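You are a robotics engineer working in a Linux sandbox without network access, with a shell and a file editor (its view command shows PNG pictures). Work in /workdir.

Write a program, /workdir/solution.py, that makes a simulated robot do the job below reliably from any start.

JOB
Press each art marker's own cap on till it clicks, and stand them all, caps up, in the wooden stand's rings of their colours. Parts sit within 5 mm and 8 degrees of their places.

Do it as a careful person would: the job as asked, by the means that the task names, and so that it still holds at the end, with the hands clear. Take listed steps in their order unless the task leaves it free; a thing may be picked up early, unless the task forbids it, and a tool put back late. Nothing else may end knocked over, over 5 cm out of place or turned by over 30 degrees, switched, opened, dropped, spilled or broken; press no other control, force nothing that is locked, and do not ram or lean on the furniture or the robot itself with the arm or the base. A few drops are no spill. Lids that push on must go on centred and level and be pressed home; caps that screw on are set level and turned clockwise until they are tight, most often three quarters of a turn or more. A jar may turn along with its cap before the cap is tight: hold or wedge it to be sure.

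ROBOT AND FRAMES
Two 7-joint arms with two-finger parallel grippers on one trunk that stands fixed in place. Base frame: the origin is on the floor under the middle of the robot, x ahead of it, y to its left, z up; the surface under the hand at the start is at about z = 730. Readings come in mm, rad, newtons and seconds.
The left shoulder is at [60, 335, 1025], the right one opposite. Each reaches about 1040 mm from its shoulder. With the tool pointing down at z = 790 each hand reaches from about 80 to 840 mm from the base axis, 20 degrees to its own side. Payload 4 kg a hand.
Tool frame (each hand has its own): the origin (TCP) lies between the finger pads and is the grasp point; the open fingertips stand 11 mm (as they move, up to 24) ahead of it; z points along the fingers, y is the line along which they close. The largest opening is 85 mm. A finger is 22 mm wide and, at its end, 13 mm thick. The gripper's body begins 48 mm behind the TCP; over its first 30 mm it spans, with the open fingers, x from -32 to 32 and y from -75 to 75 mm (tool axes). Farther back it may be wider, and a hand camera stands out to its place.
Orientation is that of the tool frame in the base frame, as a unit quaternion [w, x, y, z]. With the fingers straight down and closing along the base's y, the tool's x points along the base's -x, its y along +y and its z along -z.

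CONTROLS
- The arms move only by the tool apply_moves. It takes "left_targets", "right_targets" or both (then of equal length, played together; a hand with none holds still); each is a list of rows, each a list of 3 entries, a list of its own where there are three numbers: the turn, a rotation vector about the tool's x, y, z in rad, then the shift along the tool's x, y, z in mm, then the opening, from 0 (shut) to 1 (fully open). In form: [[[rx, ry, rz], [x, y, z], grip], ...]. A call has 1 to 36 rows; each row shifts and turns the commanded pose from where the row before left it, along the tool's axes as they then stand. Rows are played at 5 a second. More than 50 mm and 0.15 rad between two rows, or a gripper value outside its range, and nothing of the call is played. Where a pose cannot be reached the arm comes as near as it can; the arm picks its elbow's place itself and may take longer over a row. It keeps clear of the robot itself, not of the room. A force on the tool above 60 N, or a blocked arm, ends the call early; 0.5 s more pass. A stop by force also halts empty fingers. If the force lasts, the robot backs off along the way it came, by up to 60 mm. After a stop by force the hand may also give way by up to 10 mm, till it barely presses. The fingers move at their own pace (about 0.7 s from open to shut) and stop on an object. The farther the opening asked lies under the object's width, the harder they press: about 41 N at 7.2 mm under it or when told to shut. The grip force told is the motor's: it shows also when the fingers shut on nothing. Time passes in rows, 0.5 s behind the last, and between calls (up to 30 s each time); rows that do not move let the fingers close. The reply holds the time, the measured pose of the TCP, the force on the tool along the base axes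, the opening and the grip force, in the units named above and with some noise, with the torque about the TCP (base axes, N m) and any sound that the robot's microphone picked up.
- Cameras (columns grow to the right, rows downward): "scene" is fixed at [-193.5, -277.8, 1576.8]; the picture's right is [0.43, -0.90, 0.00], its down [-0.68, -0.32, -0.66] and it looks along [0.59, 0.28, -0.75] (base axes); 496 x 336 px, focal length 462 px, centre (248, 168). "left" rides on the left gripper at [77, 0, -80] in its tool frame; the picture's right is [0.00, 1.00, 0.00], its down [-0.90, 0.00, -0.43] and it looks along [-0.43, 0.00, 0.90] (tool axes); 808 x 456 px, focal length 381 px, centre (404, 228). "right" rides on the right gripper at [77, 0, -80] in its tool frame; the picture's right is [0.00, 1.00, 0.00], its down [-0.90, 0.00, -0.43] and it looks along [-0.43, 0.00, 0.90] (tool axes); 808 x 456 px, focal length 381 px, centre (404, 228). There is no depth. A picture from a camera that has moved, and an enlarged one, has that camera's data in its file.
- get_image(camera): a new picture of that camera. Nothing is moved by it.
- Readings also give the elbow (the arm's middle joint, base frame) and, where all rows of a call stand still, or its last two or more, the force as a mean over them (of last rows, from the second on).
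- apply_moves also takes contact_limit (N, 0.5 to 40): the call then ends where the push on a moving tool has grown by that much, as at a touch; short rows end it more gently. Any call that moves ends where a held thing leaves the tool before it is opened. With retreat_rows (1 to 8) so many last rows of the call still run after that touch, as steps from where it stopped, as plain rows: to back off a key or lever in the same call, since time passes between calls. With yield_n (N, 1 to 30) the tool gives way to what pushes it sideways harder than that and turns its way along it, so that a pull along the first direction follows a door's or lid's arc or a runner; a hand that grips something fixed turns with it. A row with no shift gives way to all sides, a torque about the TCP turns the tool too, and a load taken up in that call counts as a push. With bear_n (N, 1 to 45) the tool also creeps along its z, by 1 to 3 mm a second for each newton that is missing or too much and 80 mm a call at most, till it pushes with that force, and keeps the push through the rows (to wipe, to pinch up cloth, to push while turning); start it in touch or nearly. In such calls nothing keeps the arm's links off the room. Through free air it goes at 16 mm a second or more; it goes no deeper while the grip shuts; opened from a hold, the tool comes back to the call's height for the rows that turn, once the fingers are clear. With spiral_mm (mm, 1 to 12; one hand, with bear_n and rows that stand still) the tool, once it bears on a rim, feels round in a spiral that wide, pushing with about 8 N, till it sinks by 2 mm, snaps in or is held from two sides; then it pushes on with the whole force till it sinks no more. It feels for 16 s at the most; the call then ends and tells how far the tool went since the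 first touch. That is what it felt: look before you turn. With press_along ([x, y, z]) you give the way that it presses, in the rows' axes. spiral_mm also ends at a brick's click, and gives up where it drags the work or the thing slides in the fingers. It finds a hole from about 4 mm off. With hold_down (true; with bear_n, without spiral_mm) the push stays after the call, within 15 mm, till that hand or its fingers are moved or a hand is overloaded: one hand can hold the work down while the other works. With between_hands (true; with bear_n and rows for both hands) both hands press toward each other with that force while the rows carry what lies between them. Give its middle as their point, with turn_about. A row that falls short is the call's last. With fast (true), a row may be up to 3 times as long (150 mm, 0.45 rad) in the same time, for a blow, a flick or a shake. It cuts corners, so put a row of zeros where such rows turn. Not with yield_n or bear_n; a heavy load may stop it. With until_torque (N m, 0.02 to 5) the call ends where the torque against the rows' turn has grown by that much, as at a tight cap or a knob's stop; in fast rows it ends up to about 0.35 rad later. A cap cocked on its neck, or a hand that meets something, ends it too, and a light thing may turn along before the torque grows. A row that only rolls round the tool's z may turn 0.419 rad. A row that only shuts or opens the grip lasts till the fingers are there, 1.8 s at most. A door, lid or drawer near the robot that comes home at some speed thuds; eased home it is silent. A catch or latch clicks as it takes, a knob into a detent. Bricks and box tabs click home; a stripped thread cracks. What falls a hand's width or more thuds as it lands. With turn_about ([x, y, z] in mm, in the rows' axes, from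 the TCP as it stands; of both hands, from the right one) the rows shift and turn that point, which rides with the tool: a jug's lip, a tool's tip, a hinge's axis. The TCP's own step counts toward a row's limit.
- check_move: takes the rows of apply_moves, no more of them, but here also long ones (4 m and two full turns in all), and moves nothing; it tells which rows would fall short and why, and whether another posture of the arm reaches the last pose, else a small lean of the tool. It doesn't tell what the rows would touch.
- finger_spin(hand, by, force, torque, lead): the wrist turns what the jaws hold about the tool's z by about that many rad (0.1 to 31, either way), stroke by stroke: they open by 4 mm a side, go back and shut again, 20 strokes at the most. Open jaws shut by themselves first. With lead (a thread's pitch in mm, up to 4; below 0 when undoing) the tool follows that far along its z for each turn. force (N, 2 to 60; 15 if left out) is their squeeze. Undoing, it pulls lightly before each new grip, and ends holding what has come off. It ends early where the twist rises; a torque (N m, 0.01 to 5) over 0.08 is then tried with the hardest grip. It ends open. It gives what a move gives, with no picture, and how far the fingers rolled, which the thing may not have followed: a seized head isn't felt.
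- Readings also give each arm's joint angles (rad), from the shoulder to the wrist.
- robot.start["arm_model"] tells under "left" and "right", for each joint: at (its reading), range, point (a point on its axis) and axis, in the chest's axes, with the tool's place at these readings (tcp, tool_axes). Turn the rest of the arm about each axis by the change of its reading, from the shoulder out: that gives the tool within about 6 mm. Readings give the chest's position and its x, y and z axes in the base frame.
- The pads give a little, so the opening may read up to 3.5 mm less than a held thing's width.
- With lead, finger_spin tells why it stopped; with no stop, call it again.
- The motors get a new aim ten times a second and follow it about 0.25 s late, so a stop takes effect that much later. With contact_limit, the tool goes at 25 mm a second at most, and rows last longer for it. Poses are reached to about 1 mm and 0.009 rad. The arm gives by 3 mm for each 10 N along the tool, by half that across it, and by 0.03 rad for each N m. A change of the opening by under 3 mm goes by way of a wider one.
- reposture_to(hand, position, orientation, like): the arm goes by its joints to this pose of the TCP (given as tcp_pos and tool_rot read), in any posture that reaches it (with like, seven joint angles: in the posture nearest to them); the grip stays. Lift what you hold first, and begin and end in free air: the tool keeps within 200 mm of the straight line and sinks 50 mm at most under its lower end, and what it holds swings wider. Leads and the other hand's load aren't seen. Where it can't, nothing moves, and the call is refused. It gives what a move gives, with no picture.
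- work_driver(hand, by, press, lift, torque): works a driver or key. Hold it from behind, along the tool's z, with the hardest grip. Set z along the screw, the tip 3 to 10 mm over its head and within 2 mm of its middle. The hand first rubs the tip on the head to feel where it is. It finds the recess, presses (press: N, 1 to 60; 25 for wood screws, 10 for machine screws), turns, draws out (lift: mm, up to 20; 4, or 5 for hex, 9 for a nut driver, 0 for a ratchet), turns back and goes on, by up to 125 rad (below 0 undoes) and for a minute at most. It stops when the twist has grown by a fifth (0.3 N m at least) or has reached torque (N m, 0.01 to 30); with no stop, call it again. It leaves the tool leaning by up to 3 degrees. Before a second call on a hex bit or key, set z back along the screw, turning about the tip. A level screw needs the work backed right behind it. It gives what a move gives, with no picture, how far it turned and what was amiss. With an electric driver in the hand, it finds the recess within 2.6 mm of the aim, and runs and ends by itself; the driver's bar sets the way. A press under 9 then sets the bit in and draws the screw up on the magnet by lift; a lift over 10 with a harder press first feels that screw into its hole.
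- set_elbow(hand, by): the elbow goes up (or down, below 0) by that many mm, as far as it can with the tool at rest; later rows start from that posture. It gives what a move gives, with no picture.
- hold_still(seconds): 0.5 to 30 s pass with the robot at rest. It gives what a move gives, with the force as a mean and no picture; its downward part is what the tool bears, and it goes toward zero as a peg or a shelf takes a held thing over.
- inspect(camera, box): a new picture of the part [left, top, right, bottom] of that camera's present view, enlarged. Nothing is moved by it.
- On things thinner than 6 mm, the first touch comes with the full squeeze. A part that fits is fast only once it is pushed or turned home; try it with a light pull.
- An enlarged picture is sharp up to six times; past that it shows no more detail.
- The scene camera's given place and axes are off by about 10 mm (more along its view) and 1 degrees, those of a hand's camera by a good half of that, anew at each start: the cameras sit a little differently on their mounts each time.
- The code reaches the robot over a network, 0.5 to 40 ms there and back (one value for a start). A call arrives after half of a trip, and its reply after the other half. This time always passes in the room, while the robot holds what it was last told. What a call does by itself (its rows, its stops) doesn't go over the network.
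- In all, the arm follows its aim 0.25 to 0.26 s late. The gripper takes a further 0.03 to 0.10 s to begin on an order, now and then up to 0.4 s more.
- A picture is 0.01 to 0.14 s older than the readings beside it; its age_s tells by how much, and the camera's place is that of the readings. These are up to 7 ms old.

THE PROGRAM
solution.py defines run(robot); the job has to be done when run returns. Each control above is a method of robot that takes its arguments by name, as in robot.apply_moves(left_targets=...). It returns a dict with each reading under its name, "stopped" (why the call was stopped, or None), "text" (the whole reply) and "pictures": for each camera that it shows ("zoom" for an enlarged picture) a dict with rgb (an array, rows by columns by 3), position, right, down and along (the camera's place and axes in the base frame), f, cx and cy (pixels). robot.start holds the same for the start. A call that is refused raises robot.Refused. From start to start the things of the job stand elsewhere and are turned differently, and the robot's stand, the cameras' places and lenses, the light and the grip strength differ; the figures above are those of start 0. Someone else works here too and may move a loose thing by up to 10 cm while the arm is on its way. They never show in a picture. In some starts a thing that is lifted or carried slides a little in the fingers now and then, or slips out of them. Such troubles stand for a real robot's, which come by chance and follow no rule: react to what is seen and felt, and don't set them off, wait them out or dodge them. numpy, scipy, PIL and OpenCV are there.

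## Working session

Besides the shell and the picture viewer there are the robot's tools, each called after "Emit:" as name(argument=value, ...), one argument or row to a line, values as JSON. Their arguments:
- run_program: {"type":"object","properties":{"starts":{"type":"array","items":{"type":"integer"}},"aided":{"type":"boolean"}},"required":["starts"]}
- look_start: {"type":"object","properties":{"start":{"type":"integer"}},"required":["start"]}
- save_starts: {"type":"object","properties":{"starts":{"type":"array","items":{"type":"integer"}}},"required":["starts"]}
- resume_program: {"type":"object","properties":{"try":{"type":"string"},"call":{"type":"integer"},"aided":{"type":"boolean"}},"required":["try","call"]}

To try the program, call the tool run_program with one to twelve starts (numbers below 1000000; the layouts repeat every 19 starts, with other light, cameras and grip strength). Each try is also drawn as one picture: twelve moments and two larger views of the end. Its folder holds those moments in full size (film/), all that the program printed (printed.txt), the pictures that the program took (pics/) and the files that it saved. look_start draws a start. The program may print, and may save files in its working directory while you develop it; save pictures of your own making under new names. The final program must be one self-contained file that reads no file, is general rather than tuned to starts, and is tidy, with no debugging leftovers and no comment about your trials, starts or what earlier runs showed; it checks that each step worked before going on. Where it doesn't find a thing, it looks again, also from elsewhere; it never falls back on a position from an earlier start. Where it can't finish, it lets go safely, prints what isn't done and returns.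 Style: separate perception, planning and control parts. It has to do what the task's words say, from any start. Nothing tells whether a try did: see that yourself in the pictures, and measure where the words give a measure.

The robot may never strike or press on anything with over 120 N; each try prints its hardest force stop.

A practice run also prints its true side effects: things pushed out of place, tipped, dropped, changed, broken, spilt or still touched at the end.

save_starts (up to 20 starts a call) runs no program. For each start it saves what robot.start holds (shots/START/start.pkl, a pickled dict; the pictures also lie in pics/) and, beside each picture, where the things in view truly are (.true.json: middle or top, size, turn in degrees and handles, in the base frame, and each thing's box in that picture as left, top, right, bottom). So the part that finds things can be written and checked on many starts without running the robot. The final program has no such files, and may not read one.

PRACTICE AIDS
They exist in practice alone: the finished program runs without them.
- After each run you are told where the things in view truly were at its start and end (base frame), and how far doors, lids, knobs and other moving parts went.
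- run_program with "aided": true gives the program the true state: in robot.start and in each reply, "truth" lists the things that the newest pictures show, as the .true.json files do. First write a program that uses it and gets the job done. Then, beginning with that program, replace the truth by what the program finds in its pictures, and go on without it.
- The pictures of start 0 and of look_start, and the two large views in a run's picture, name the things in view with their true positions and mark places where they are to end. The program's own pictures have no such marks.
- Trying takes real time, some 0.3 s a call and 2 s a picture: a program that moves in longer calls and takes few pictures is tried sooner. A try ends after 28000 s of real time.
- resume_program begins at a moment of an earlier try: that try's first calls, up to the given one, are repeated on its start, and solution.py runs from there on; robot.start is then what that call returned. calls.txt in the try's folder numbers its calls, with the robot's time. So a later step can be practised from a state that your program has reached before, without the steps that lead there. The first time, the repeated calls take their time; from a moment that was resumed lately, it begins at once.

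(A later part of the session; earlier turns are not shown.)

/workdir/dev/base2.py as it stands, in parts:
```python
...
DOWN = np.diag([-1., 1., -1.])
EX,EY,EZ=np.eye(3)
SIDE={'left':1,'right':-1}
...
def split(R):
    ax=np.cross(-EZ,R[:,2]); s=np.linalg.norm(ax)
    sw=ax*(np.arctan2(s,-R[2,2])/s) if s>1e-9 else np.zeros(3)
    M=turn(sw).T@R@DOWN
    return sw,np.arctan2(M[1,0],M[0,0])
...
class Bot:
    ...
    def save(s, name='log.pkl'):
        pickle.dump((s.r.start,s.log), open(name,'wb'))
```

Emit:
run_program(
  starts=[0,6],
  aided=true,
)

```text
start 0: the program ran to its end; ended at 55 s after 37 calls; force stops 0; side effects: none; picture: runs/005_start0/film.png
truly, at the start (base frame, mm): marker stand middle [388.0, -24.0, 761.0], turned 88.0 degrees; red art marker middle [485.0, 242.0, 738.0], turned -87.0 degrees; orange art marker middle [307.0, 181.0, 738.0], turned -82.0 degrees; yellow art marker middle [485.0, 134.0, 738.0], turned -88.0 degrees; green art marker middle [281.0, 278.0, 738.0], turned -84.0 degrees; teal art marker middle [334.0, 125.0, 738.0], turned -95.0 degrees; blue art marker middle [486.0, 169.0, 738.0], turned -89.0 degrees; purple art marker middle [277.0, 226.0, 738.0], turned -90.0 degrees; pink art marker middle [526.0, 306.0, 738.0], turned -93.0 degrees; red art marker cap middle [291.0, -197.0, 740.0], turned 88.0 degrees; orange art marker cap middle [445.0, -246.0, 740.0], turned 96.0 degrees; yellow art marker cap middle [291.0, -315.0, 740.0], turned 102.0 degrees; green art marker cap middle [395.0, -150.0, 740.0], turned 85.0 degrees; teal art marker cap middle [360.0, -321.0, 740.0], turned 77.0 degrees; blue art marker cap middle [264.0, -273.0, 740.0], turned 101.0 degrees; purple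 art marker cap middle [351.0, -212.0, 740.0], turned 97.0 degrees
truly, at the end (base frame, mm): marker stand middle [388.0, -24.0, 761.0], turned 88.0 degrees; red art marker middle [485.0, 242.0, 738.0], turned -87.0 degrees; orange art marker middle [307.0, 181.0, 738.0], turned -82.0 degrees; yellow art marker middle [485.0, 134.0, 738.0], turned -88.0 degrees; green art marker middle [281.0, 278.0, 738.0], turned -84.0 degrees; teal art marker middle [334.0, 125.0, 738.0], turned -95.0 degrees; blue art marker middle [486.0, 169.0, 738.0], turned -89.0 degrees; purple art marker middle [277.0, 226.0, 738.0], turned -90.0 degrees; pink art marker middle [526.0, 306.0, 738.0], turned -93.0 degrees; red art marker cap middle [291.0, -197.0, 740.0], turned 88.0 degrees; orange art marker cap middle [445.0, -246.0, 740.0], turned 96.0 degrees; yellow art marker cap middle [291.0, -315.0, 740.0], turned 102.0 degrees; green art marker cap middle [395.0, -150.0, 740.0], turned 85.0 degrees; teal art marker cap middle [360.0, -321.0, 740.0], turned 77.0 degrees; blue art marker cap middle [264.0, -273.0, 740.0], turned 101.0 degrees; purple art marker cap middle [351.0, -212.0, 740.0], turned 97.0 degrees
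.1, 0.3, -0.2] w 85.2 q [ 0.93  0.35 -0.24  1.79  0.44  0.93  0.18] pred [470.17   1.17  -0.18] t 13.0
[11] cal left [389.1  24.1 979.6] err [ 1.1  -0.07 -0.4 ] 0.2 F [0.6, 0.0, 0.3] w 85.2 q [ 0.14  0.34 -0.57  1.78 -0.07  0.88  0.94] pred [467.98   0.91   0.58] t 15.0
[13] cal left [330.4 -24.9 980.2] err [ 0.57 -0.9   0.2 ] 0.2 F [-0.4, -0.3, -1.0] w 85.2 q [ 1.03  0.29 -0.12  1.8   0.44  0.95 -1.39] pred [465.72   1.21  -1.78] t 19.0
[15] cal left [393.3  -7.7 999.4] err [-0.66 -0.07 -0.6 ] 0.2 F [0.5, 0.1, -0.5] w 85.2 q [ 0.84  0.43  0.08  1.46 -0.03  1.25 -1.98] pred [555.47   1.34  -2.41] t 22.4
[17] mid left [404.4 194.8 950. ] err [ 1.19 -1.2   0.  ] 0.1 F [0.1, 0.8, -0.1] w 85.2 q [ 0.35  0.26 -0.03  1.89  0.01  0.99 -0.38] pred [439.61   1.11  -0.92] t 26.0
[19] narrow left [404.4 194.8 950.1] err [ 1.19 -1.2   0.1 ] 0.2 F [-0.1, -0.8, -0.4] w 25.4 q [ 0.35  0.26 -0.03  1.89  0.01  0.99 -0.38] pred [439.18   1.11  -0.92] t 27.7
[21] park left [ 329.9  380.3 1079.4] err [-0.1  0.3 -0.6] 0.4 F [0.3, -0.2, 0.0] w 25.4 q [-0.04 -0.09  0.14  1.83  0.01  1.4   1.75] pred [455.5    1.46   1.28] t 30.9
[22] cal right [369.3 -25.4 999.1] err [-1.28 -1.4  -0.9 ] 0.2 F [-0.5, -0.8, 0.2] w 85.4 q [ 0.05  0.63 -1.22  1.57  0.6   1.37  1.8 ] pred [521.49   1.3    1.92] t 34.8
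[24] cal right [400.4 -26.4 900. ] err [-1.76 -2.4   0.  ] 0.2 F [0.3, -0.8, 0.3] w 85.4 q [ 0.08  0.79 -1.11  1.67  0.76  1.18  1.75] pred [495.12   1.07   1.9 ] t 36.5
[26] cal right [332.6 -17.7 959.5] err [-0.03 -1.13 -0.5 ] 0.1 F [0.0, -0.1, -1.3] w 85.4 q [ 0.48  0.33 -0.71  1.91  0.61  0.95  0.06] pred [431.64   1.12  -0.17] t 40.3
[28] cal right [387.5 -73.2 980.4] err [-0.5  -1.03  0.4 ] 0.3 F [-1.0, 0.5, 0.1] w 85.4 q [-0.32  0.43 -1.08  1.84  0.19  0.9   0.79] pred [448.     0.92   0.68] t 42.4
[30] cal right [329.8 -23.7 979.9] err [-0.03  0.3  -0.1 ] 0.3 F [-0.8, -0.2, -0.3] w 85.4 q [ 0.62  0.23 -0.55  1.93  0.55  0.94 -1.46] pred [428.08   1.17  -1.78] t 46.4
[32] cal right [ 394.   -39.9 1000.4] err [0.04 0.47 0.4 ] 0.5 F [-1.2, -0.8, -0.7] w 85.4 q [ 0.47  0.39 -0.35  1.55  0.13  1.23 -2.05] pred [529.34   1.31  -2.36] t 49.7
[34] mid right [ 401.7 -244.2  948.4] err [-1.51 -0.2  -1.6 ] 0.2 F [0.3, -0.2, 0.2] w 85.4 q [-0.09  0.25 -0.41  1.94  0.12  0.98 -0.37] pred [423.37   1.09  -0.8 ] t 53.3
[36] narrow right [ 402.3 -243.9  948.5] err [-0.91  0.1  -1.5 ] 0.2 F [0.3, -0.8, -0.2] w 25.3 q [-0.09  0.25 -0.41  1.93  0.12  0.98 -0.37] pred [423.98   1.09  -0.8 ] t 54.9

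start 6: the program ran to its end; ended at 57 s after 37 calls; force stops 0; side effects: none; picture: runs/005_start6/film.png
truly, at the start (base frame, mm): marker stand middle [680.0, -34.0, 761.0], turned 5.0 degrees; red art marker middle [757.0, 236.0, 738.0], turned -82.0 degrees; orange art marker middle [598.0, 172.0, 738.0], turned -92.0 degrees; yellow art marker middle [735.0, 94.0, 738.0], turned -90.0 degrees; green art marker middle [569.0, 301.0, 738.0], turned -83.0 degrees; teal art marker middle [665.0, 131.0, 738.0], turned -92.0 degrees; blue art marker middle [767.0, 172.0, 738.0], turned -92.0 degrees; purple art marker middle [590.0, 243.0, 738.0], turned -86.0 degrees; pink art marker middle [754.0, 277.0, 738.0], turned -91.0 degrees; red art marker cap middle [596.0, -216.0, 740.0], turned 92.0 degrees; orange art marker cap middle [658.0, -272.0, 740.0], turned 86.0 degrees; yellow art marker cap middle [525.0, -346.0, 740.0], turned 100.0 degrees; green art marker cap middle [689.0, -125.0, 740.0], turned 86.0 degrees; teal art marker cap middle [718.0, -312.0, 740.0], turned 80.0 degrees; blue art marker cap middle [520.0, -258.0, 740.0], turned 98.0 degrees; purple art marker cap middle [699.0, -188.0, 740.0], turned 102.0 degrees
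truly, at the end (base frame, mm): marker stand middle [680.0, -34.0, 761.0], turned 5.0 degrees; red art marker middle [757.0, 236.0, 738.0], turned -82.0 degrees; orange art marker middle [598.0, 172.0, 738.0], turned -92.0 degrees; yellow art marker middle [735.0, 94.0, 738.0], turned -90.0 degrees; green art marker middle [569.0, 301.0, 738.0], turned -83.0 degrees; teal art marker middle [665.0, 131.0, 738.0], turned -92.0 degrees; blue art marker middle [767.0, 172.0, 738.0], turned -92.0 degrees; purple art marker middle [590.0, 243.0, 738.0], turned -86.0 degrees; pink art marker middle [754.0, 277.0, 738.0], turned -91.0 degrees; red art marker cap middle [596.0, -216.0, 740.0], turned 92.0 degrees; orange art marker cap middle [658.0, -272.0, 740.0], turned 86.0 degrees; yellow art marker cap middle [525.0, -346.0, 740.0], turned 100.0 degrees; green art marker cap middle [689.0, -125.0, 740.0], turned 86.0 degrees; teal art marker cap middle [718.0, -312.0, 740.0], turned 80.0 degrees; blue art marker cap middle [520.0, -258.0, 740.0], turned 98.0 degrees; purple art marker cap middle [699.0, -188.0, 740.0], turned 102.0 degrees
.69 -0.24  1.4 ] 0.2 F [-0.3, -0.3, 0.8] w 85.5 q [1.05 0.45 0.43 1.83 0.26 0.29 0.62] pred [461.18   0.8   -0.24] t 12.9
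[11] cal left [607.9  53.5 979.6] err [ 0.65 -1.41 -0.4 ] 0.2 F [0.7, 0.4, 0.1] w 85.5 q [ 0.04  0.53 -0.38  1.6  -0.3   0.58  1.46] pred [517.22   0.58   0.97] t 15.2
[13] cal left [549.1  10.3 980.7] err [ 0.92 -0.87  0.7 ] 0.2 F [0.2, -1.3, -0.5] w 85.5 q [ 1.29  0.45  0.79  1.91 -0.28  0.24 -0.42] pred [443.58   0.81  -1.85] t 19.1
[15] cal left [611.8  33.5 999.9] err [ 0.12  0.07 -0.1 ] 0.1 F [0.5, -0.8, 0.3] w 85.5 q [ 0.98  0.64  0.89  1.39 -0.69  1.   -1.23] pred [575.52   0.97  -2.15] t 22.5
[17] mid left [631.8 185.6 950.7] err [-0.11 -0.4   0.7 ] 0.2 F [0.2, 0.3, -0.5] w 85.5 q [ 0.8   0.66  0.88  1.49 -0.58  0.94  0.17] pred [550.62   1.01  -0.82] t 26.6
[19] narrow left [631.9 185.7 950.6] err [-0.01 -0.3   0.6 ] 0.2 F [0.0, 0.6, 0.4] w 25.1 q [ 0.8   0.66  0.88  1.49 -0.58  0.94  0.17] pred [550.64   1.01  -0.82] t 28.4
[21] park left [ 329.7  382.1 1079.9] err [-0.3  2.1 -0.1] 0.4 F [0.7, 0.4, 0.6] w 25.1 q [ 0.76 -0.16  0.83  1.85  0.12  1.41  1.61] pred [455.97   1.47   1.28] t 31.7
[22] cal right [ 572.   -71.9 1000.3] err [-0.95  1.54  0.3 ] 0.2 F [-0.2, 0.0, -1.6] w 85.3 q [-0.03  0.53 -0.79  1.54  0.56  0.88  2.24] pred [530.03   0.93   2.14] t 35.5
[24] cal right [649.7 -53.8 900.9] err [-0.51  0.81  0.9 ] 0.2 F [-0.1, -0.7, 0.2] w 85.3 q [ 0.07  0.79 -0.66  1.41  0.7   0.77  2.22] pred [562.55   0.8    2.16] t 37.2
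[26] cal right [544.9 -49.5 960.9] err [0.01 0.59 0.9 ] 0.2 F [-0.5, -0.4, -0.8] w 85.3 q [0.81 0.36 0.21 1.96 0.68 0.26 0.31] pred [422.52   0.77  -0.26] t 41.0
[28] cal right [ 604.8 -116.   979.6] err [ 0.61  0.54 -0.4 ] 0.3 F [0.3, 0.2, 1.1] w 85.3 q [-0.33  0.58 -0.77  1.65  0.07  0.58  1.25] pred [499.62   0.59   1.09] t 43.4
[30] cal right [545.  -72.3 979.7] err [ 0.58  0.39 -0.3 ] 0.0 F [-0.2, 0.2, 0.1] w 85.3 q [ 1.14  0.34  0.66  2.03  0.12  0.16 -0.69] pred [405.82   0.78  -1.86] t 47.4
[32] cal right [607.7 -93.6 999.8] err [-0.45  0.88 -0.2 ] 0.2 F [1.0, 0.5, -0.9] w 85.3 q [ 0.77  0.5   0.59  1.49 -0.44  0.88 -1.28] pred [549.81   0.94  -2.1 ] t 50.7
[34] mid right [ 632.5 -253.8  950.6] err [0.59 0.2  0.6 ] 0.3 F [-0.3, 0.5, 0.3] w 85.3 q [ 0.52  0.56  0.58  1.54 -0.38  0.84  0.16] pred [536.39   0.96  -0.69] t 54.9
[36] narrow right [ 632.5 -253.8  950.4] err [0.59 0.2  0.4 ] 0.3 F [0.0, 0.2, -0.5] w 25.6 q [ 0.52  0.56  0.58  1.54 -0.38  0.84  0.16] pred [536.31   0.96  -0.7 ] t 56.6
```

```bash
cd /workdir; sed -i 's/^            print(f.\[{len(s.log)}\].,tag,h,p,/            print(file=LOG,*(f"[{len(s.log)}]",tag,h,p,/; s/,.t.,rep\[.t.\])$/,"t",rep["t"]),flush=True)/' dev/base2.py; sed -i "s/^EX,EY,EZ=np.eye(3)/EX,EY,EZ=np.eye(3); LOG=open('trace.txt','w')/" dev/base2.py; sed -n '/^def view/,$p' solution.py > dev/collect.py; cat dev/base2.py dev/collect.py > solution.py; grep -n "LOG" solution.py | cut -c1-150; python3 -m py_compile solution.py
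```

```text
6:EX,EY,EZ=np.eye(3); LOG=open('trace.txt','w')
79:            print(file=LOG,*(f"[{len(s.log)}]",tag,h,p,'err',p-s.cmd[h][0],'%.1f'%np.degrees(np.linalg.norm(rotvec(R@s.cmd[h][1].T))),'F',rep[h+'_f
```

Emit:
run_program(
  starts=[3,4,10,13,17],
  aided=true,
)

```text
start 3: the program ran to its end; ended at 55 s after 37 calls; force stops 0; side effects: none; picture: runs/006_start3/film.png
truly, at the start (base frame, mm): marker stand middle [353.0, 8.0, 761.0], turned 32.0 degrees; red art marker middle [473.0, 223.0, 738.0], turned -90.0 degrees; orange art marker middle [314.0, 183.0, 738.0], turned -96.0 degrees; yellow art marker middle [453.0, 131.0, 738.0], turned -84.0 degrees; green art marker middle [272.0, 292.0, 738.0], turned -92.0 degrees; teal art marker middle [295.0, 134.0, 738.0], turned -90.0 degrees; blue art marker middle [501.0, 169.0, 738.0], turned -88.0 degrees; purple art marker middle [293.0, 232.0, 738.0], turned -92.0 degrees; pink art marker middle [460.0, 289.0, 738.0], turned -92.0 degrees; red art marker cap middle [252.0, -203.0, 740.0], turned 84.0 degrees; orange art marker cap middle [345.0, -264.0, 740.0], turned 82.0 degrees; yellow art marker cap middle [285.0, -328.0, 740.0], turned 106.0 degrees; green art marker cap middle [324.0, -147.0, 740.0], turned 77.0 degrees; teal art marker cap middle [360.0, -307.0, 740.0], turned 82.0 degrees; blue art marker cap middle [283.0, -276.0, 740.0], turned 102.0 degrees; purple art marker cap middle [353.0, -208.0, 740.0], turned 96.0 degrees
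truly, at the end (base frame, mm): marker stand middle [353.0, 8.0, 761.0], turned 32.0 degrees; red art marker middle [473.0, 223.0, 738.0], turned -90.0 degrees; orange art marker middle [314.0, 183.0, 738.0], turned -96.0 degrees; yellow art marker middle [453.0, 131.0, 738.0], turned -84.0 degrees; green art marker middle [272.0, 292.0, 738.0], turned -92.0 degrees; teal art marker middle [295.0, 134.0, 738.0], turned -90.0 degrees; blue art marker middle [501.0, 169.0, 738.0], turned -88.0 degrees; purple art marker middle [293.0, 232.0, 738.0], turned -92.0 degrees; pink art marker middle [460.0, 289.0, 738.0], turned -92.0 degrees; red art marker cap middle [252.0, -203.0, 740.0], turned 84.0 degrees; orange art marker cap middle [345.0, -264.0, 740.0], turned 82.0 degrees; yellow art marker cap middle [285.0, -328.0, 740.0], turned 106.0 degrees; green art marker cap middle [324.0, -147.0, 740.0], turned 77.0 degrees; teal art marker cap middle [360.0, -307.0, 740.0], turned 82.0 degrees; blue art marker cap middle [283.0, -276.0, 740.0], turned 102.0 degrees; purple art marker cap middle [353.0, -208.0, 740.0], turned 96.0 degrees

start 4: the program ran to its end; ended at 55 s after 37 calls; force stops 0; side effects: none; picture: runs/006_start4/film.png
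truly, at the start (base frame, mm): marker stand middle [401.0, 14.0, 761.0], turned 170.0 degrees; red art marker middle [511.0, 275.0, 738.0], turned -83.0 degrees; orange art marker middle [358.0, 228.0, 738.0], turned -86.0 degrees; yellow art marker middle [535.0, 173.0, 738.0], turned -87.0 degrees; green art marker middle [348.0, 334.0, 738.0], turned -92.0 degrees; teal art marker middle [367.0, 169.0, 738.0], turned -74.0 degrees; blue art marker middle [544.0, 215.0, 738.0], turned -87.0 degrees; purple art marker middle [330.0, 269.0, 738.0], turned -90.0 degrees; pink art marker middle [506.0, 324.0, 738.0], turned -85.0 degrees; red art marker cap middle [344.0, -174.0, 740.0], turned 91.0 degrees; orange art marker cap middle [464.0, -208.0, 740.0], turned 92.0 degrees; yellow art marker cap middle [347.0, -277.0, 740.0], turned 103.0 degrees; green art marker cap middle [403.0, -106.0, 740.0], turned 77.0 degrees; teal art marker cap middle [553.0, -237.0, 740.0], turned 98.0 degrees; blue art marker cap middle [336.0, -234.0, 740.0], turned 103.0 degrees; purple art marker cap middle [408.0, -169.0, 740.0], turned 98.0 degrees
truly, at the end (base frame, mm): marker stand middle [401.0, 14.0, 761.0], turned 170.0 degrees; red art marker middle [511.0, 275.0, 738.0], turned -83.0 degrees; orange art marker middle [358.0, 228.0, 738.0], turned -86.0 degrees; yellow art marker middle [535.0, 173.0, 738.0], turned -87.0 degrees; green art marker middle [348.0, 334.0, 738.0], turned -92.0 degrees; teal art marker middle [367.0, 169.0, 738.0], turned -74.0 degrees; blue art marker middle [544.0, 215.0, 738.0], turned -87.0 degrees; purple art marker middle [330.0, 269.0, 738.0], turned -90.0 degrees; pink art marker middle [506.0, 324.0, 738.0], turned -85.0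 degrees; red art marker cap middle [344.0, -174.0, 740.0], turned 91.0 degrees; orange art marker cap middle [464.0, -208.0, 740.0], turned 92.0 degrees; yellow art marker cap middle [347.0, -277.0, 740.0], turned 103.0 degrees; green art marker cap middle [403.0, -106.0, 740.0], turned 77.0 degrees; blue art marker cap middle [336.0, -234.0, 740.0], turned 103.0 degrees; purple art marker cap middle [408.0, -169.0, 740.0], turned 98.0 degrees; pink art marker cap middle [335.0, -134.0, 740.0], turned 109.0 degrees

start 10: the program ran to its end; ended at 55 s after 37 calls; force stops 0; side effects: none; picture: runs/006_start10/film.png
truly, at the start (base frame, mm): marker stand middle [485.0, -61.0, 761.0], turned 88.0 degrees; red art marker middle [468.0, 230.0, 738.0], turned -81.0 degrees; orange art marker middle [307.0, 182.0, 738.0], turned -87.0 degrees; yellow art marker middle [468.0, 139.0, 738.0], turned -87.0 degrees; green art marker middle [314.0, 289.0, 738.0], turned -98.0 degrees; teal art marker middle [306.0, 145.0, 738.0], turned -90.0 degrees; blue art marker middle [471.0, 185.0, 738.0], turned -90.0 degrees; purple art marker middle [299.0, 232.0, 738.0], turned -86.0 degrees; pink art marker middle [478.0, 278.0, 738.0], turned -92.0 degrees; red art marker cap middle [316.0, -225.0, 740.0], turned 93.0 degrees; orange art marker cap middle [409.0, -254.0, 740.0], turned 91.0 degrees; yellow art marker cap middle [277.0, -311.0, 740.0], turned 103.0 degrees; green art marker cap middle [324.0, -153.0, 740.0], turned 71.0 degrees; teal art marker cap middle [371.0, -296.0, 740.0], turned 82.0 degrees; blue art marker cap middle [240.0, -253.0, 740.0], turned 100.0 degrees; purple art marker cap middle [408.0, -199.0, 740.0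], turned 102.0 degrees
truly, at the end (base frame, mm): marker stand middle [485.0, -61.0, 761.0], turned 88.0 degrees; red art marker middle [468.0, 230.0, 738.0], turned -81.0 degrees; orange art marker middle [307.0, 182.0, 738.0], turned -87.0 degrees; yellow art marker middle [468.0, 139.0, 738.0], turned -87.0 degrees; green art marker middle [314.0, 289.0, 738.0], turned -98.0 degrees; teal art marker middle [306.0, 145.0, 738.0], turned -90.0 degrees; blue art marker middle [471.0, 185.0, 738.0], turned -90.0 degrees; purple art marker middle [299.0, 232.0, 738.0], turned -86.0 degrees; pink art marker middle [478.0, 278.0, 738.0], turned -92.0 degrees; red art marker cap middle [316.0, -225.0, 740.0], turned 93.0 degrees; orange art marker cap middle [409.0, -254.0, 740.0], turned 91.0 degrees; yellow art marker cap middle [277.0, -311.0, 740.0], turned 103.0 degrees; green art marker cap middle [324.0, -153.0, 740.0], turned 71.0 degrees; teal art marker cap middle [371.0, -296.0, 740.0], turned 82.0 degrees; blue art marker cap middle [240.0, -253.0, 740.0], turned 100.0 degrees; purple art marker cap middle [408.0, -199.0, 740.0], turned 102.0 degrees

start 13: the program ran to its end; ended at 55 s after 37 calls; force stops 0; side effects: none; picture: runs/006_start13/film.png
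truly, at the start (base frame, mm): marker stand middle [468.0, 54.0, 761.0], turned -173.0 degrees; red art marker middle [520.0, 330.0, 738.0], turned -88.0 degrees; orange art marker middle [370.0, 282.0, 738.0], turned -91.0 degrees; yellow art marker middle [528.0, 198.0, 738.0], turned -94.0 degrees; green art marker middle [338.0, 382.0, 738.0], turned -85.0 degrees; teal art marker middle [328.0, 179.0, 738.0], turned -79.0 degrees; blue art marker middle [534.0, 251.0, 738.0], turned -92.0 degrees; purple art marker middle [360.0, 332.0, 738.0], turned -98.0 degrees; pink art marker middle [548.0, 376.0, 738.0], turned -92.0 degrees; red art marker cap middle [313.0, -103.0, 740.0], turned 86.0 degrees; orange art marker cap middle [440.0, -161.0, 740.0], turned 87.0 degrees; yellow art marker cap middle [283.0, -225.0, 740.0], turned 96.0 degrees; green art marker cap middle [447.0, -47.0, 740.0], turned 84.0 degrees; teal art marker cap middle [480.0, -240.0, 740.0], turned 94.0 degrees; blue art marker cap middle [292.0, -181.0, 740.0], turned 99.0 degrees; purple art marker cap middle [379.0, -112.0, 740.0], turned 90.0 degrees
truly, at the end (base frame, mm): marker stand middle [468.0, 54.0, 761.0], turned -173.0 degrees; red art marker middle [520.0, 330.0, 738.0], turned -88.0 degrees; orange art marker middle [370.0, 282.0, 738.0], turned -91.0 degrees; yellow art marker middle [528.0, 198.0, 738.0], turned -94.0 degrees; green art marker middle [338.0, 382.0, 738.0], turned -85.0 degrees; teal art marker middle [328.0, 179.0, 738.0], turned -79.0 degrees; blue art marker middle [534.0, 251.0, 738.0], turned -92.0 degrees; purple art marker middle [360.0, 332.0, 738.0], turned -98.0 degrees; pink art marker middle [548.0, 376.0, 738.0], turned -92.0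 degrees; red art marker cap middle [313.0, -103.0, 740.0], turned 86.0 degrees; orange art marker cap middle [440.0, -161.0, 740.0], turned 87.0 degrees; yellow art marker cap middle [283.0, -225.0, 740.0], turned 96.0 degrees; green art marker cap middle [447.0, -47.0, 740.0], turned 84.0 degrees; teal art marker cap middle [480.0, -240.0, 740.0], turned 94.0 degrees; blue art marker cap middle [292.0, -181.0, 740.0], turned 99.0 degrees; purple art marker cap middle [379.0, -112.0, 740.0], turned 90.0 degrees

start 17: the program ran to its end; ended at 55 s after 37 calls; force stops 0; side effects: none; picture: runs/006_start17/film.png
truly, at the start (base frame, mm): marker stand middle [352.0, -17.0, 761.0], turned 45.0 degrees; red art marker middle [496.0, 217.0, 738.0], turned -91.0 degrees; orange art marker middle [271.0, 180.0, 738.0], turned -83.0 degrees; yellow art marker middle [456.0, 112.0, 738.0], turned -86.0 degrees; green art marker middle [286.0, 278.0, 738.0], turned -84.0 degrees; teal art marker middle [275.0, 116.0, 738.0], turned -88.0 degrees; blue art marker middle [535.0, 175.0, 738.0], turned -93.0 degrees; purple art marker middle [285.0, 224.0, 738.0], turned -86.0 degrees; pink art marker middle [464.0, 280.0, 738.0], turned -94.0 degrees; red art marker cap middle [267.0, -205.0, 740.0], turned 83.0 degrees; orange art marker cap middle [400.0, -249.0, 740.0], turned 95.0 degrees; yellow art marker cap middle [274.0, -341.0, 740.0], turned 104.0 degrees; green art marker cap middle [403.0, -149.0, 740.0], turned 85.0 degrees; teal art marker cap middle [357.0, -323.0, 740.0], turned 84.0 degrees; blue art marker cap middle [281.0, -251.0, 740.0], turned 97.0 degrees; purple art marker cap middle [394.0, -207.0, 740.0], turned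 102.0 degrees
truly, at the end (base frame, mm): marker stand middle [352.0, -17.0, 761.0], turned 45.0 degrees; red art marker middle [496.0, 217.0, 738.0], turned -91.0 degrees; orange art marker middle [271.0, 180.0, 738.0], turned -83.0 degrees; yellow art marker middle [456.0, 112.0, 738.0], turned -86.0 degrees; green art marker middle [286.0, 278.0, 738.0], turned -84.0 degrees; teal art marker middle [275.0, 116.0, 738.0], turned -88.0 degrees; blue art marker middle [535.0, 175.0, 738.0], turned -93.0 degrees; purple art marker middle [285.0, 224.0, 738.0], turned -86.0 degrees; pink art marker middle [464.0, 280.0, 738.0], turned -94.0 degrees; red art marker cap middle [267.0, -205.0, 740.0], turned 83.0 degrees; orange art marker cap middle [400.0, -249.0, 740.0], turned 95.0 degrees; yellow art marker cap middle [274.0, -341.0, 740.0], turned 104.0 degrees; green art marker cap middle [403.0, -149.0, 740.0], turned 85.0 degrees; teal art marker cap middle [357.0, -323.0, 740.0], turned 84.0 degrees; blue art marker cap middle [281.0, -251.0, 740.0], turned 97.0 degrees; purple art marker cap middle [394.0, -207.0, 740.0], turned 102.0 degrees
```

```bash
cd /workdir; cat > dev/data.py <<'EOF'
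import pickle,glob,json,numpy as np,re
from PIL import Image
def truth(n):
    T={}
    for f in glob.glob(f'/workdir/shots/{n%19}/pics/*.true.json'):
        for t in json.load(open(f))['things']: T[t['name']]=t
    return T
def views(run):
    st,log=pickle.load(open(run+'/log.pkl','rb'))
    out=[]
    for n,kw,rep in log:
        if n=='get_image' and kw['camera']!='scene':
            h=kw['camera']; out.append(dict(hand=h,tag=rep.get('tag'),pic=rep['pictures'][h],state=rep.get('state'),truth={t['name']:t for t in rep.get('truth',[])}))
    return out
RUNS=sorted(glob.glob('/workdir/runs/00[56]_start*'))
def mont(ims,out,cols,scale=1.):
    h,w=ims[0].shape[:2]; w,h=int(w*scale),int(h*scale)
    W=Image.new('RGB',(w*cols,h*((len(ims)+cols-1)//cols)))
    for k,im in enumerate(ims): W.paste(Image.fromarray(im).resize((w,h),Image.LANCZOS),(w*(k%cols),h*(k//cols)))
    W.save(out)
EOF
cd dev; python3 -c "
from data import *
V=views('/workdir/runs/006_start3')
mont([v['pic']['rgb'] for v in V],'m.png',4,0.5)
"
```

```text
(no output)
```

View /workdir/dev/m.png

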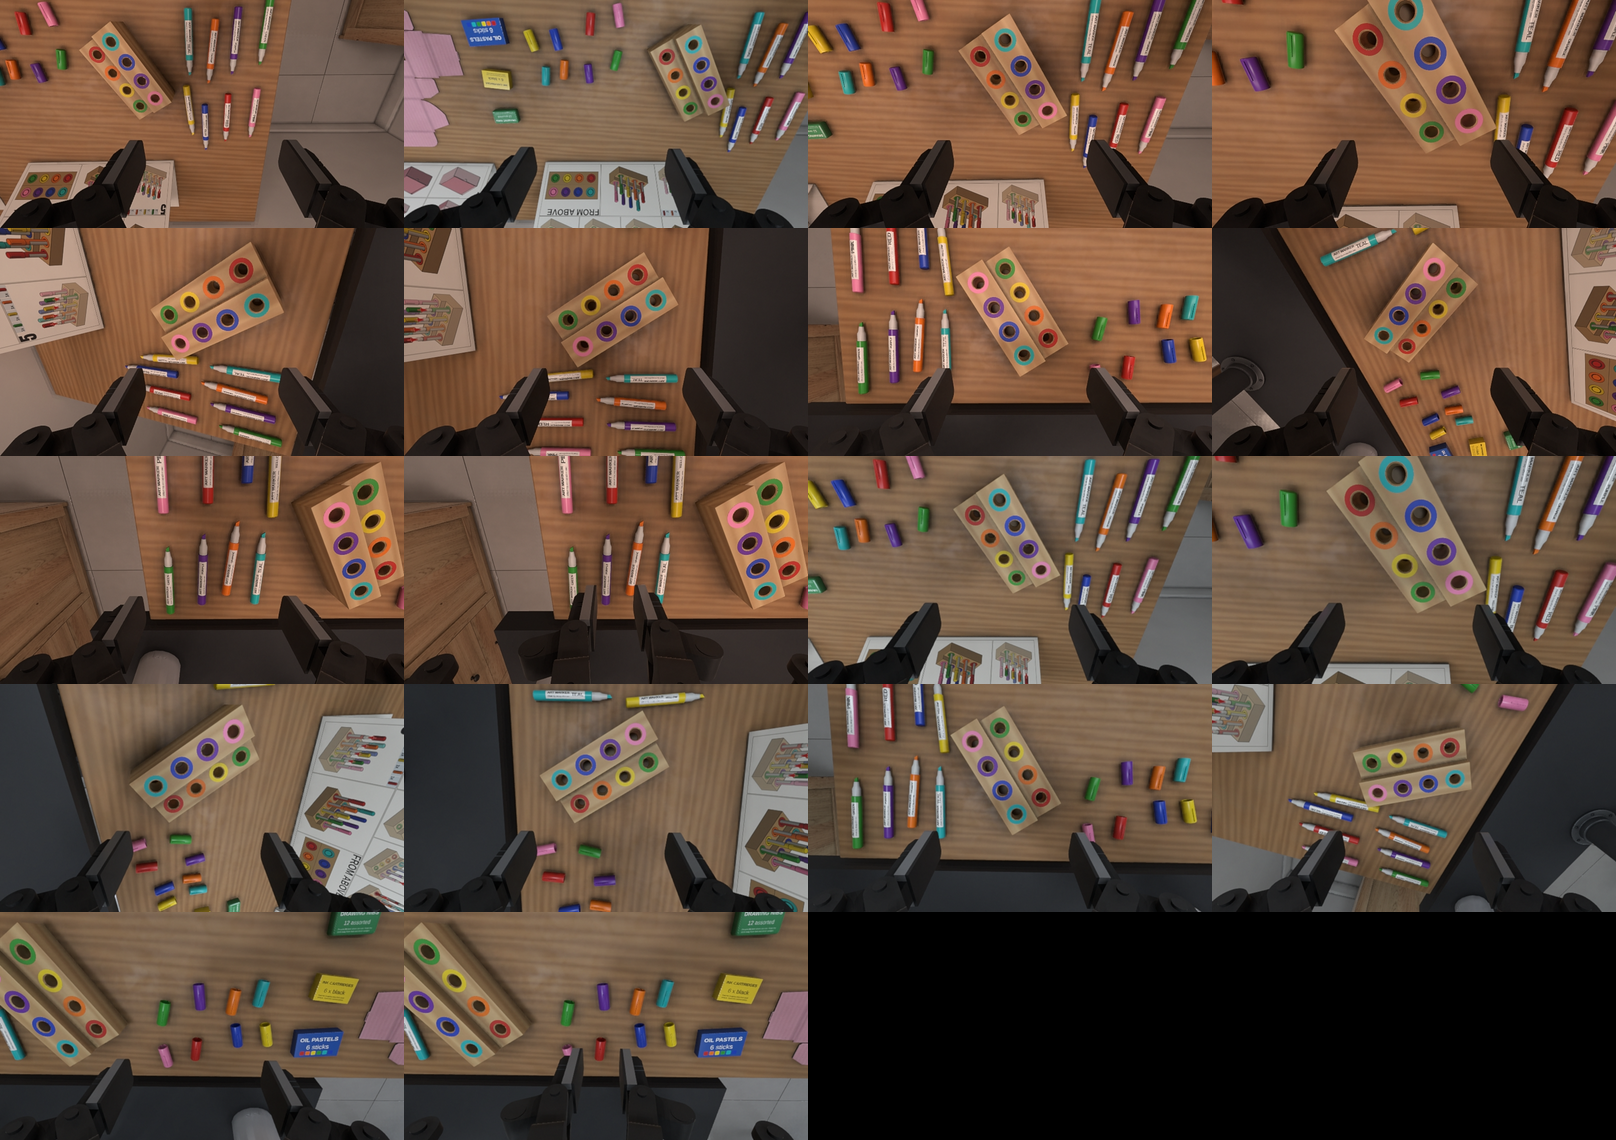

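```bash
cd /workdir/dev; cat > colstat.py <<'EOF'
from data import *
import cv2
np.set_printoptions(precision=2,suppress=True,linewidth=200)
COL='red orange yellow green teal blue purple pink'.split()
def proj(p,X):
    d=np.array(X)-p['position']; z=d@p['along']
    return np.stack([p['cx']+p['f']*(d@p['right'])/z,p['cy']+p['f']*(d@p['down'])/z],-1)
def chroma(rgb):
    l=np.log(np.asarray(rgb,float)+8); return np.stack([l[...,0]-l[...,1],l[...,2]-l[...,1]],-1)
def wood(rgb):
    c=chroma(cv2.blur(rgb,(5,5))[::3,::3]).reshape(-1,2)
    m=np.array([.33,-.35])
    for r in (.3,.2,.12,.08,.08):
        s=np.linalg.norm(c-m,axis=1)<r; m=np.median(c[s],0)
    return m,s.mean(),np.median(rgb[::3,::3].reshape(-1,3)[s],0)
if __name__=='__main__':
  S={c:[] for c in COL}
  items=[(f'{i}{h[0]}',pickle.load(open(f'/workdir/shots/{i}/start.pkl','rb'))['pictures'][h],truth(i)) for i in range(19) for h in('left','right')]
  for r in RUNS:
    n=int(r.split('start')[1]); items+=[(f'r{n}{v["hand"][0]}',v['pic'],truth(n)) for v in views(r) if v['tag']!='narrow']
  for name,p,T in items:
    m,fr,w=wood(p['rgb'])
    if name[0]!='r' or name[:2]=='r3': print(name,m,'%.2f'%fr,w,end=' | ')
    ch=chroma(cv2.blur(p['rgb'],(3,3)))-m
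    for c in COL:
        t=T.get(c+' art marker cap')
        if not t: continue
        u=proj(p,t['centre']).round().astype(int)
        if not(20<u[0]<788 and 20<u[1]<270): continue
        pa=ch[u[1]-12:u[1]+13,u[0]-12:u[0]+13].reshape(-1,2); d=np.linalg.norm(pa,axis=1)
        k=d>np.percentile(d,90)*.7
        if d.max()>.3: S[c].append(np.r_[np.median(pa[k],0),np.median(p['rgb'][u[1]-12:u[1]+13,u[0]-12:u[0]+13].reshape(-1,3)[k].max(1))/w.max()])
  print()
  for c in COL: a=np.array(S[c]).reshape(-1,3); print(c,len(a),*( [np.median(a,0),np.percentile(a,5,0),np.percentile(a,95,0)] if len(a) else []))
EOF
python3 colstat.py
```

```text
0l [ 0.33 -0.34] 0.39 [158. 111.  76.] | 0r [ 0.25 -0.29] 0.45 [128.  97.  71.] | 1l [ 0.23 -0.27] 0.49 [139. 107.  79.] | 1r [ 0.24 -0.29] 0.61 [158. 122.  89.] | 2l [ 0.29 -0.31] 0.41 [142. 104.  73.] | 2r [ 0.28 -0.33] 0.47 [129.  96.  67.] | 3l [ 0.37 -0.35] 0.40 [138.  92.  62.] | 3r [ 0.21 -0.24] 0.58 [129. 104.  80.] | 4l [ 0.3  -0.36] 0.46 [113.  81.  53.] | 4r [ 0.29 -0.36] 0.49 [109.  79.  53.] | 5l [ 0.21 -0.24] 0.37 [137. 107.  83.] | 5r [ 0.23 -0.26] 0.57 [141. 111.  84.] | 6l [ 0.24 -0.26] 0.34 [146. 111.  83.] | 6r [ 0.24 -0.3 ] 0.34 [150. 115.  83.] | 7l [ 0.25 -0.3 ] 0.43 [142. 108.  77.] | 7r [ 0.23 -0.3 ] 0.49 [128.  99.  72.] | 8l [ 0.28 -0.32] 0.42 [151. 111.  78.] | 8r [ 0.24 -0.29] 0.57 [153. 119.  87.] | 9l [ 0.24 -0.33] 0.38 [116.  89.  61.] | 9r [ 0.25 -0.32] 0.44 [132. 100.  71.] | 10l [ 0.23 -0.26] 0.42 [112.  87.  64.] | 10r [ 0.23 -0.27] 0.53 [136. 105.  78.] | 11l [ 0.26 -0.25] 0.38 [147. 110.  82.] | 11r [ 0.2  -0.22] 0.49 [136. 109.  86.] | 12l [ 0.22 -0.23] 0.46 [121.  94.  72.] | 12r [ 0.25 -0.24] 0.49 [134. 102.  78.] | 13l [ 0.23 -0.27] 0.46 [110.  85.  62.] | 13r [ 0.29 -0.29] 0.49 [128.  94.  68.]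 | 14l [ 0.25 -0.32] 0.40 [122.  92.  64.] | 14r [ 0.24 -0.28] 0.61 [142. 110.  81.] | 15l [ 0.22 -0.28] 0.39 [120.  94.  68.] | 15r [ 0.2  -0.28] 0.53 [128. 103.  75.] | 16l [ 0.23 -0.29] 0.47 [146. 112.  81.] | 16r [ 0.23 -0.31] 0.56 [150. 118.  84.] | 17l [ 0.24 -0.28] 0.38 [129.  98.  72.] | 17r [ 0.22 -0.29] 0.45 [157. 124.  91.] | 18l [ 0.25 -0.27] 0.37 [119.  91.  67.] | 18r [ 0.27 -0.27] 0.59 [150. 112.  83.] | r3l [ 0.38 -0.35] 0.46 [135.  89.  60.] | r3r [ 0.21 -0.25] 0.55 [125. 100.  76.] | r3l [ 0.38 -0.36] 0.58 [142.  94.  63.] | r3l [ 0.38 -0.36] 0.63 [139.  92.  61.] | r3l [ 0.39 -0.37] 0.40 [131.  86.  57.] | r3l [ 0.38 -0.36] 0.48 [127.  84.  56.] | r3l [ 0.37 -0.35] 0.56 [148.  98.  66.] | r3l [ 0.37 -0.35] 0.44 [141.  94.  63.] | r3l [ 0.36 -0.34] 0.46 [113.  77.  53.] | r3r [ 0.21 -0.24] 0.58 [122.  98.  75.] | r3r [ 0.21 -0.24] 0.64 [118.  94.  72.] | r3r [ 0.2  -0.24] 0.45 [127. 102.  78.] | r3r [ 0.2  -0.24] 0.46 [118.  94.  72.] | r3r [ 0.21 -0.24] 0.57 [117.  93.  71.] | r3r [ 0.21 -0.26] 0.43 [114.  91.  68.] | r3r [ 0.21 -0.26] 0.56 [112.  89.  67.] | 
red 36 [0.93 0.19 1.21] [0.86 0.12 1.04] [1.01 0.22 1.32]
orange 70 [ 0.42 -0.77  1.37] [ 0.32 -0.97  1.14] [ 0.46 -0.37  1.56]
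yellow 26 [-0.12 -1.13  1.4 ] [-0.13 -1.26  1.09] [-0.09 -0.96  1.54]
green 98 [-0.95 -0.52  0.92] [-1.04 -0.65  0.69] [-0.82 -0.39  1.04]
teal 45 [-1.29  0.28  1.1 ] [-1.39  0.27  0.91] [-1.13  0.3   1.25]
blue 28 [-0.5   1.07  1.07] [-0.56  1.01  0.82] [-0.43  1.11  1.24]
purple 78 [0.29 1.11 0.93] [0.15 0.97 0.69] [0.36 1.2  1.08]
pink 0
```

```bash
cd /workdir/dev; cat > ba.py <<'EOF'
from data import *
from colstat import chroma,wood,COL
import cv2
from scipy.optimize import least_squares
from scipy.spatial.transform import Rotation
np.set_printoptions(precision=2,suppress=True,linewidth=200)
def turn(v): return Rotation.from_rotvec(v).as_matrix()
PROTO=np.array([[.93,.19],[.42,-.77],[-.12,-1.1],[-.9,-.5],[-1.2,.28],[-.5,1.05],[.25,1.05],[.2,.47],[0,0],[-.25,.29]])
class V:
    def __init__(s,v):
        p=v['pic']; s.p0=np.array(p['position']); R=np.array([p['right'],p['down'],p['along']]).T
        u,_,vt=np.linalg.svd(R); s.R0=u@vt; s.f=p['f']; s.c=np.array([p['cx'],p['cy']])-.5
        s.rgb=p['rgb'].astype(np.float32); m,_,w=wood(p['rgb'])
        s.ch=chroma(cv2.GaussianBlur(s.rgb,(0,0),.8))-m
        s.lab=np.linalg.norm(s.ch[:,:,None]-PROTO,axis=-1).argmin(-1); s.hand=v['hand']; s.v=v
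    def proj(s,X,m):
        R=s.R0@turn(m[:3]); d=(X-s.p0-s.R0@m[3:6])@R
        x=d[...,:2]/d[...,2:]
        if len(m)>6: x=x*(1+m[6]+m[7]*(x**2).sum(-1,keepdims=True))
        return s.c+s.f*x
def sample(im,g): return cv2.remap(im,g[...,0].astype(np.float32),g[...,1].astype(np.float32),cv2.INTER_LINEAR,borderMode=cv2.BORDER_REPLICATE)
def edges(v,px,n,mask,reach):
    st=np.arange(-reach-3,reach+3.01,.5); g=px[:,None]+st[None,:,None]*n[:,None]
    ins=sample(mask.astype(np.float32),g); rgb=sample(v.rgb,g); K=len(st)
    con=sum(ins[:,6-k:K-6-k]-ins[:,6+k:K-6+k] for k in (2,3,4,5))/4
    gr=np.linalg.norm(rgb[:,2:]-rgb[:,:-2],axis=-1); G=gr[:,5:K-7]
    k=(np.clip(con,0,1)*G).argmax(1); i=np.arange(len(px))
    win=np.stack([gr[i,k+5+j] for j in range(-3,4)],1); win=np.clip(win-.5*win.max(1,keepdims=True),0,None)
    off=st[k+6]+.5*(win@np.arange(-3,4))/(win.sum(1)+1e-6)
    ok=(con[i,k]>.6)&(px>4).all(1)&(px<[803,451]).all(1)
    return px+off[:,None]*n,ok
A=np.arange(24)/24*2*np.pi; CIRC=np.stack([np.cos(A),np.sin(A),0*A],1)
def rings(pose,g):
    x,y,a=pose; R=turn([0,0,a]); out=[]
    for k in range(8):
        c=np.array([(k%4-1.5)*g[0],-g[1] if k<4 else g[1],g[2] if k<4 else g[3]])
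        out.append(R@c+[x,y,0]+CIRC*g[4])
    return np.array(out)
def solve(run,g0,free_g=True,lens=False):
    n=int(run.split('start')[1]); t=truth(n)['marker stand']
    vs=[V(v) for v in views(run) if v['tag'] in('cal','survey','mid')]
    x0=np.r_[t['centre'][:2],np.radians(t['yaw']),g0,np.zeros(16)]; x=x0.copy()
    def un(x,h): return x[8:16] if h=='left' else x[16:24]
    for reach in (10,6,3,3):
        obs=[]
        for v in vs:
            P=v.proj(rings(x[:3],x[3:8]),un(x,v.hand)); tg=np.roll(P,-1,1)-np.roll(P,1,1); N=np.stack([tg[...,1],-tg[...,0]],-1); N/=np.linalg.norm(N,axis=-1,keepdims=True)
            N*=np.sign(((P-P.mean(1,keepdims=True))*N).sum(-1,keepdims=True))
            E,ok=zip(*[edges(v,P[k],N[k],v.lab==k,reach) for k in range(8)]); obs.append((np.array(E),N,np.array(ok)))
        def res(x):
            X=rings(x[:3],x[3:8])
            w=np.r_[0,0,0,[.01 if free_g else 1e3]*5,[1,1,1,.01,.01,.01,*([1,1] if lens else [1e5,1e5])]*2]
            return np.concatenate([((v.proj(X,un(x,v.hand))-E)*N).sum(-1)[ok] for v,(E,N,ok) in zip(vs,obs)]+[(x-x0)*w])
        r=least_squares(res,x,loss='cauchy',f_scale=reach/6,x_scale='jac'); x=r.x
    return x,x0,r,vs
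if __name__=='__main__':
  for run in RUNS:
    x,x0,r,vs=solve(run,[44,24,772,792,16],lens=True)
    print(run[-8:],'n',len(r.fun),'med',np.median(abs(r.fun)).round(2),'pose',x[:2]-x0[:2],np.degrees(x[2]-x0[2]).round(2),'g',x[3:8])
    for m in (x[8:16],x[16:]): print('    ',np.degrees(m[:3]),m[3:6],m[6:]*100)
EOF
time python3 ba.py
```

```text
5_start0 n 2710 med 0.26 pose [0.39 0.37] -0.31 g [ 43.97  23.95 775.65 793.71  15.84]
     [0.06 0.57 0.5 ] [ 4.22 -3.68 -2.66] [0.12 0.03]
     [-0.31 -0.88  0.34] [-0.3  -5.04  5.31] [-0.6  -0.04]
5_start6 n 2577 med 0.2 pose [-0.83 -0.81] -0.01 g [ 43.91  23.92 775.09 793.02  15.8 ]
     [-0.13 -0.26 -0.16] [ 0.89  4.07 -3.11] [ 0.03 -0.04]
     [-0.61  0.2  -0.03] [0.26 3.68 4.27] [0.55 0.24]
_start10 n 2660 med 0.35 pose [ 0.73 -0.17] 0.01 g [ 44.02  23.98 774.95 792.96  15.9 ]
     [0.08 0.09 0.16] [ 0.66 -1.21  4.35] [-0.05  0.16]
     [0.44 0.02 0.48] [0.57 0.93 3.5 ] [-2.21 -0.07]
_start13 n 2698 med 0.3 pose [-0.46 -0.77] 0.51 g [ 44.09  24.03 773.09 791.02  15.9 ]
     [-0.31  0.21 -0.35] [ 0.61  3.28 12.05] [-0.68  0.23]
     [-1.34 -0.18 -0.3 ] [1.86 1.7  7.04] [-0.42 -0.1 ]
_start17 n 2771 med 0.29 pose [-0.19 -0.15] 0.2 g [ 43.99  23.97 774.34 792.22  15.88]
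     [-0.53 -0.1  -0.72] [-0.44  0.95 -6.92] [-0.41 -0.02]
     [ 0.02  0.58 -0.76] [-6.67  2.12 -0.12] [ 0.58 -0.15]
6_start3 n 2790 med 0.28 pose [-0.24 -0.35] 0.21 g [ 44.07  24.05 774.39 792.51  15.87]
     [ 0.07 -0.33  0.1 ] [-6.3   7.01 -3.05] [-0.82  0.45]
     [-0.63 -0.21 -0.96] [  4.08  -1.13 -10.11] [-0.45  0.1 ]
6_start4 n 2821 med 0.33 pose [0.3  1.34] -0.6 g [ 43.93  24.   774.72 792.61  15.84]
     [ 0.12  0.27 -0.17] [ 0.41 -2.48  1.67] [ 0.27 -0.42]
     [ 0.1  -0.16 -0.15] [ -1.92   3.41 -14.1 ] [-0.42  0.45]
real	1m6.717s
user	1m11.168s
sys	0m5.235s
```

```bash
cd /workdir/dev; cat > ba2.py <<'EOF'
from ba import *
out={}
for run in RUNS:
  for lens in (False,True):
    x,x0,r,vs=solve(run,[44,24,774,792,15.87],free_g=False,lens=lens)
    print(run[-8:],lens,'cost %.1f'%r.cost,'med',np.median(abs(r.fun)).round(2),'pose',x[:2]-x0[:2],*[(np.degrees(m[:3]),m[3:6],m[6:]*100) for m in (x[8:16],x[16:])])
    out[run,lens]=x
pickle.dump(out,open('ba.pkl','wb'))
EOF
python3 ba2.py | sed 's/array//g; s/  */ /g'; python3 -c "
from data import *
import cv2
V=views('/workdir/runs/005_start0')
ims=[cv2.resize(np.clip(v['pic']['rgb'][270:456,x:x+270].astype(float)**.7*5.5,0,255).astype(np.uint8),None,fx=3,fy=3,interpolation=cv2.INTER_CUBIC) for v,x in ((V[1],90),(V[-1],270))]
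mont(ims,'m.png',2)"
```

```text
5_start0 False cost 235.6 med 0.36 pose [0.24 0.34] (([-0.03, 0.56, 0.56]), ([ 4.2 , -4.92, -0.85]), ([0., 0.])) (([-0.29, -0.84, 0.29]), ([-0.38, -5.74, 5.07]), ([-0., -0.]))
5_start0 True cost 232.3 med 0.34 pose [0.15 0.38] (([-0.04, 0.52, 0.58]), ([ 4.34, -4.95, -2.13]), ([ 0.47, -0.02])) (([-0.35, -0.86, 0.25]), ([-0.28, -6.07, 6.21]), ([-0.43, -0.03]))
5_start6 False cost 133.0 med 0.27 pose [-0.26 -0.78] (([-0.1 , -0.34, -0.27]), ([ 1.5 , 4. , -2.31]), ([ 0., -0.])) (([-0.55, 0.23, 0.06]), ([0.02, 3.7 , 6.98]), ([0., 0.]))
5_start6 True cost 126.8 med 0.26 pose [-0.31 -0.8 ] (([-0.12, -0.35, -0.25]), ([ 1.5 , 3.87, -2.62]), ([ 0.16, -0.1 ])) (([-0.61, 0.28, 0.06]), ([-0.27, 3.41, 4.7 ]), ([0.68, 0.19]))
_start10 False cost 298.1 med 0.4 pose [ 0.88 -0.24] (([0.08, 0.07, 0.14]), ([ 0.77, -1.59, 5.25]), ([-0., 0.])) (([0.41, 0.16, 0.55]), ([ 0.04, 0.58, -2.07]), ([-0., -0.]))
_start10 True cost 288.4 med 0.39 pose [ 0.87 -0.22] (([0.08, 0.09, 0.15]), ([ 0.71, -1.6 , 5.42]), ([-0.11, 0.11])) (([0.42, 0.06, 0.51]), ([0.32, 0.45, 4.11]), ([-2.02, -0.2 ]))
_start13 False cost 184.1 med 0.33 pose [-0.64 -0.84] (([-0.34, 0.14, -0.3 ]), ([0.84, 3.35, 9.6 ]), ([-0., 0.])) (([-1.32, -0.15, -0.32]), ([1.69, 2.09, 5.07]), ([-0., -0.]))
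_start13 True cost 174.0 med 0.31 pose [-0.62 -0.84] (([-0.31, 0.28, -0.3 ]), ([ 0.19, 3.51, 12.34]), ([-1.1 , 0.27])) (([-1.35, -0.19, -0.33]), ([1.89, 1.95, 6.65]), ([-0.52, -0.1 ]))
_start17 False cost 220.4 med 0.31 pose [-0.16 -0.13] (([-0.48, -0.12, -0.73]), ([-0.32, 1.1 , -7.84]), ([-0., -0.])) (([-0. , 0.52, -0.75]), ([-6.4 , 1.91, 1.48]), ([0., 0.]))
_start17 True cost 216.0 med 0.29 pose [-0.14 -0.16] (([-0.52, -0.1 , -0.73]), ([-0.45, 0.91, -6.71]), ([-0.41, 0. ])) (([ 0.03, 0.58, -0.75]), ([-6.68, 2.07, 0.04]), ([ 0.62, -0.16]))
6_start3 False cost 224.9 med 0.31 pose [-0.19 -0.33] (([ 0.13, -0.42, 0.09]), ([-5.87, 7.1 , -4.14]), ([-0., 0.])) (([-0.58, -0.17, -0.94]), ([ 3.87, -1.04, -10.78]), ([-0., 0.]))
6_start3 True cost 215.3 med 0.29 pose [-0.19 -0.33] (([ 0.08, -0.34, 0.08]), ([-6.21, 6.87, -2.33]), ([-0.8, 0.3])) (([-0.63, -0.24, -0.95]), ([ 4.16, -1.3 , -8.89]), ([-0.69, 0.1 ]))
6_start4 False cost 216.2 med 0.37 pose [0.31 1.35] (([ 0.13, 0.32, -0.18]), ([ 0.23, -2.68, 2.38]), ([ 0., -0.])) (([ 0.07, -0.09, -0.16]), ([ -2.19, 2.98, -14.2 ]), ([-0., 0.]))
6_start4 True cost 210.0 med 0.34 pose [0.28 1.41] (([ 0.11, 0.23, -0.16]), ([ 0.62, -2.79, 1.56]), ([ 0.54, -0.45])) (([ 0.09, -0.16, -0.15]), ([ -1.84, 3.09, -13.87]), ([-0.36, 0.47]))
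```

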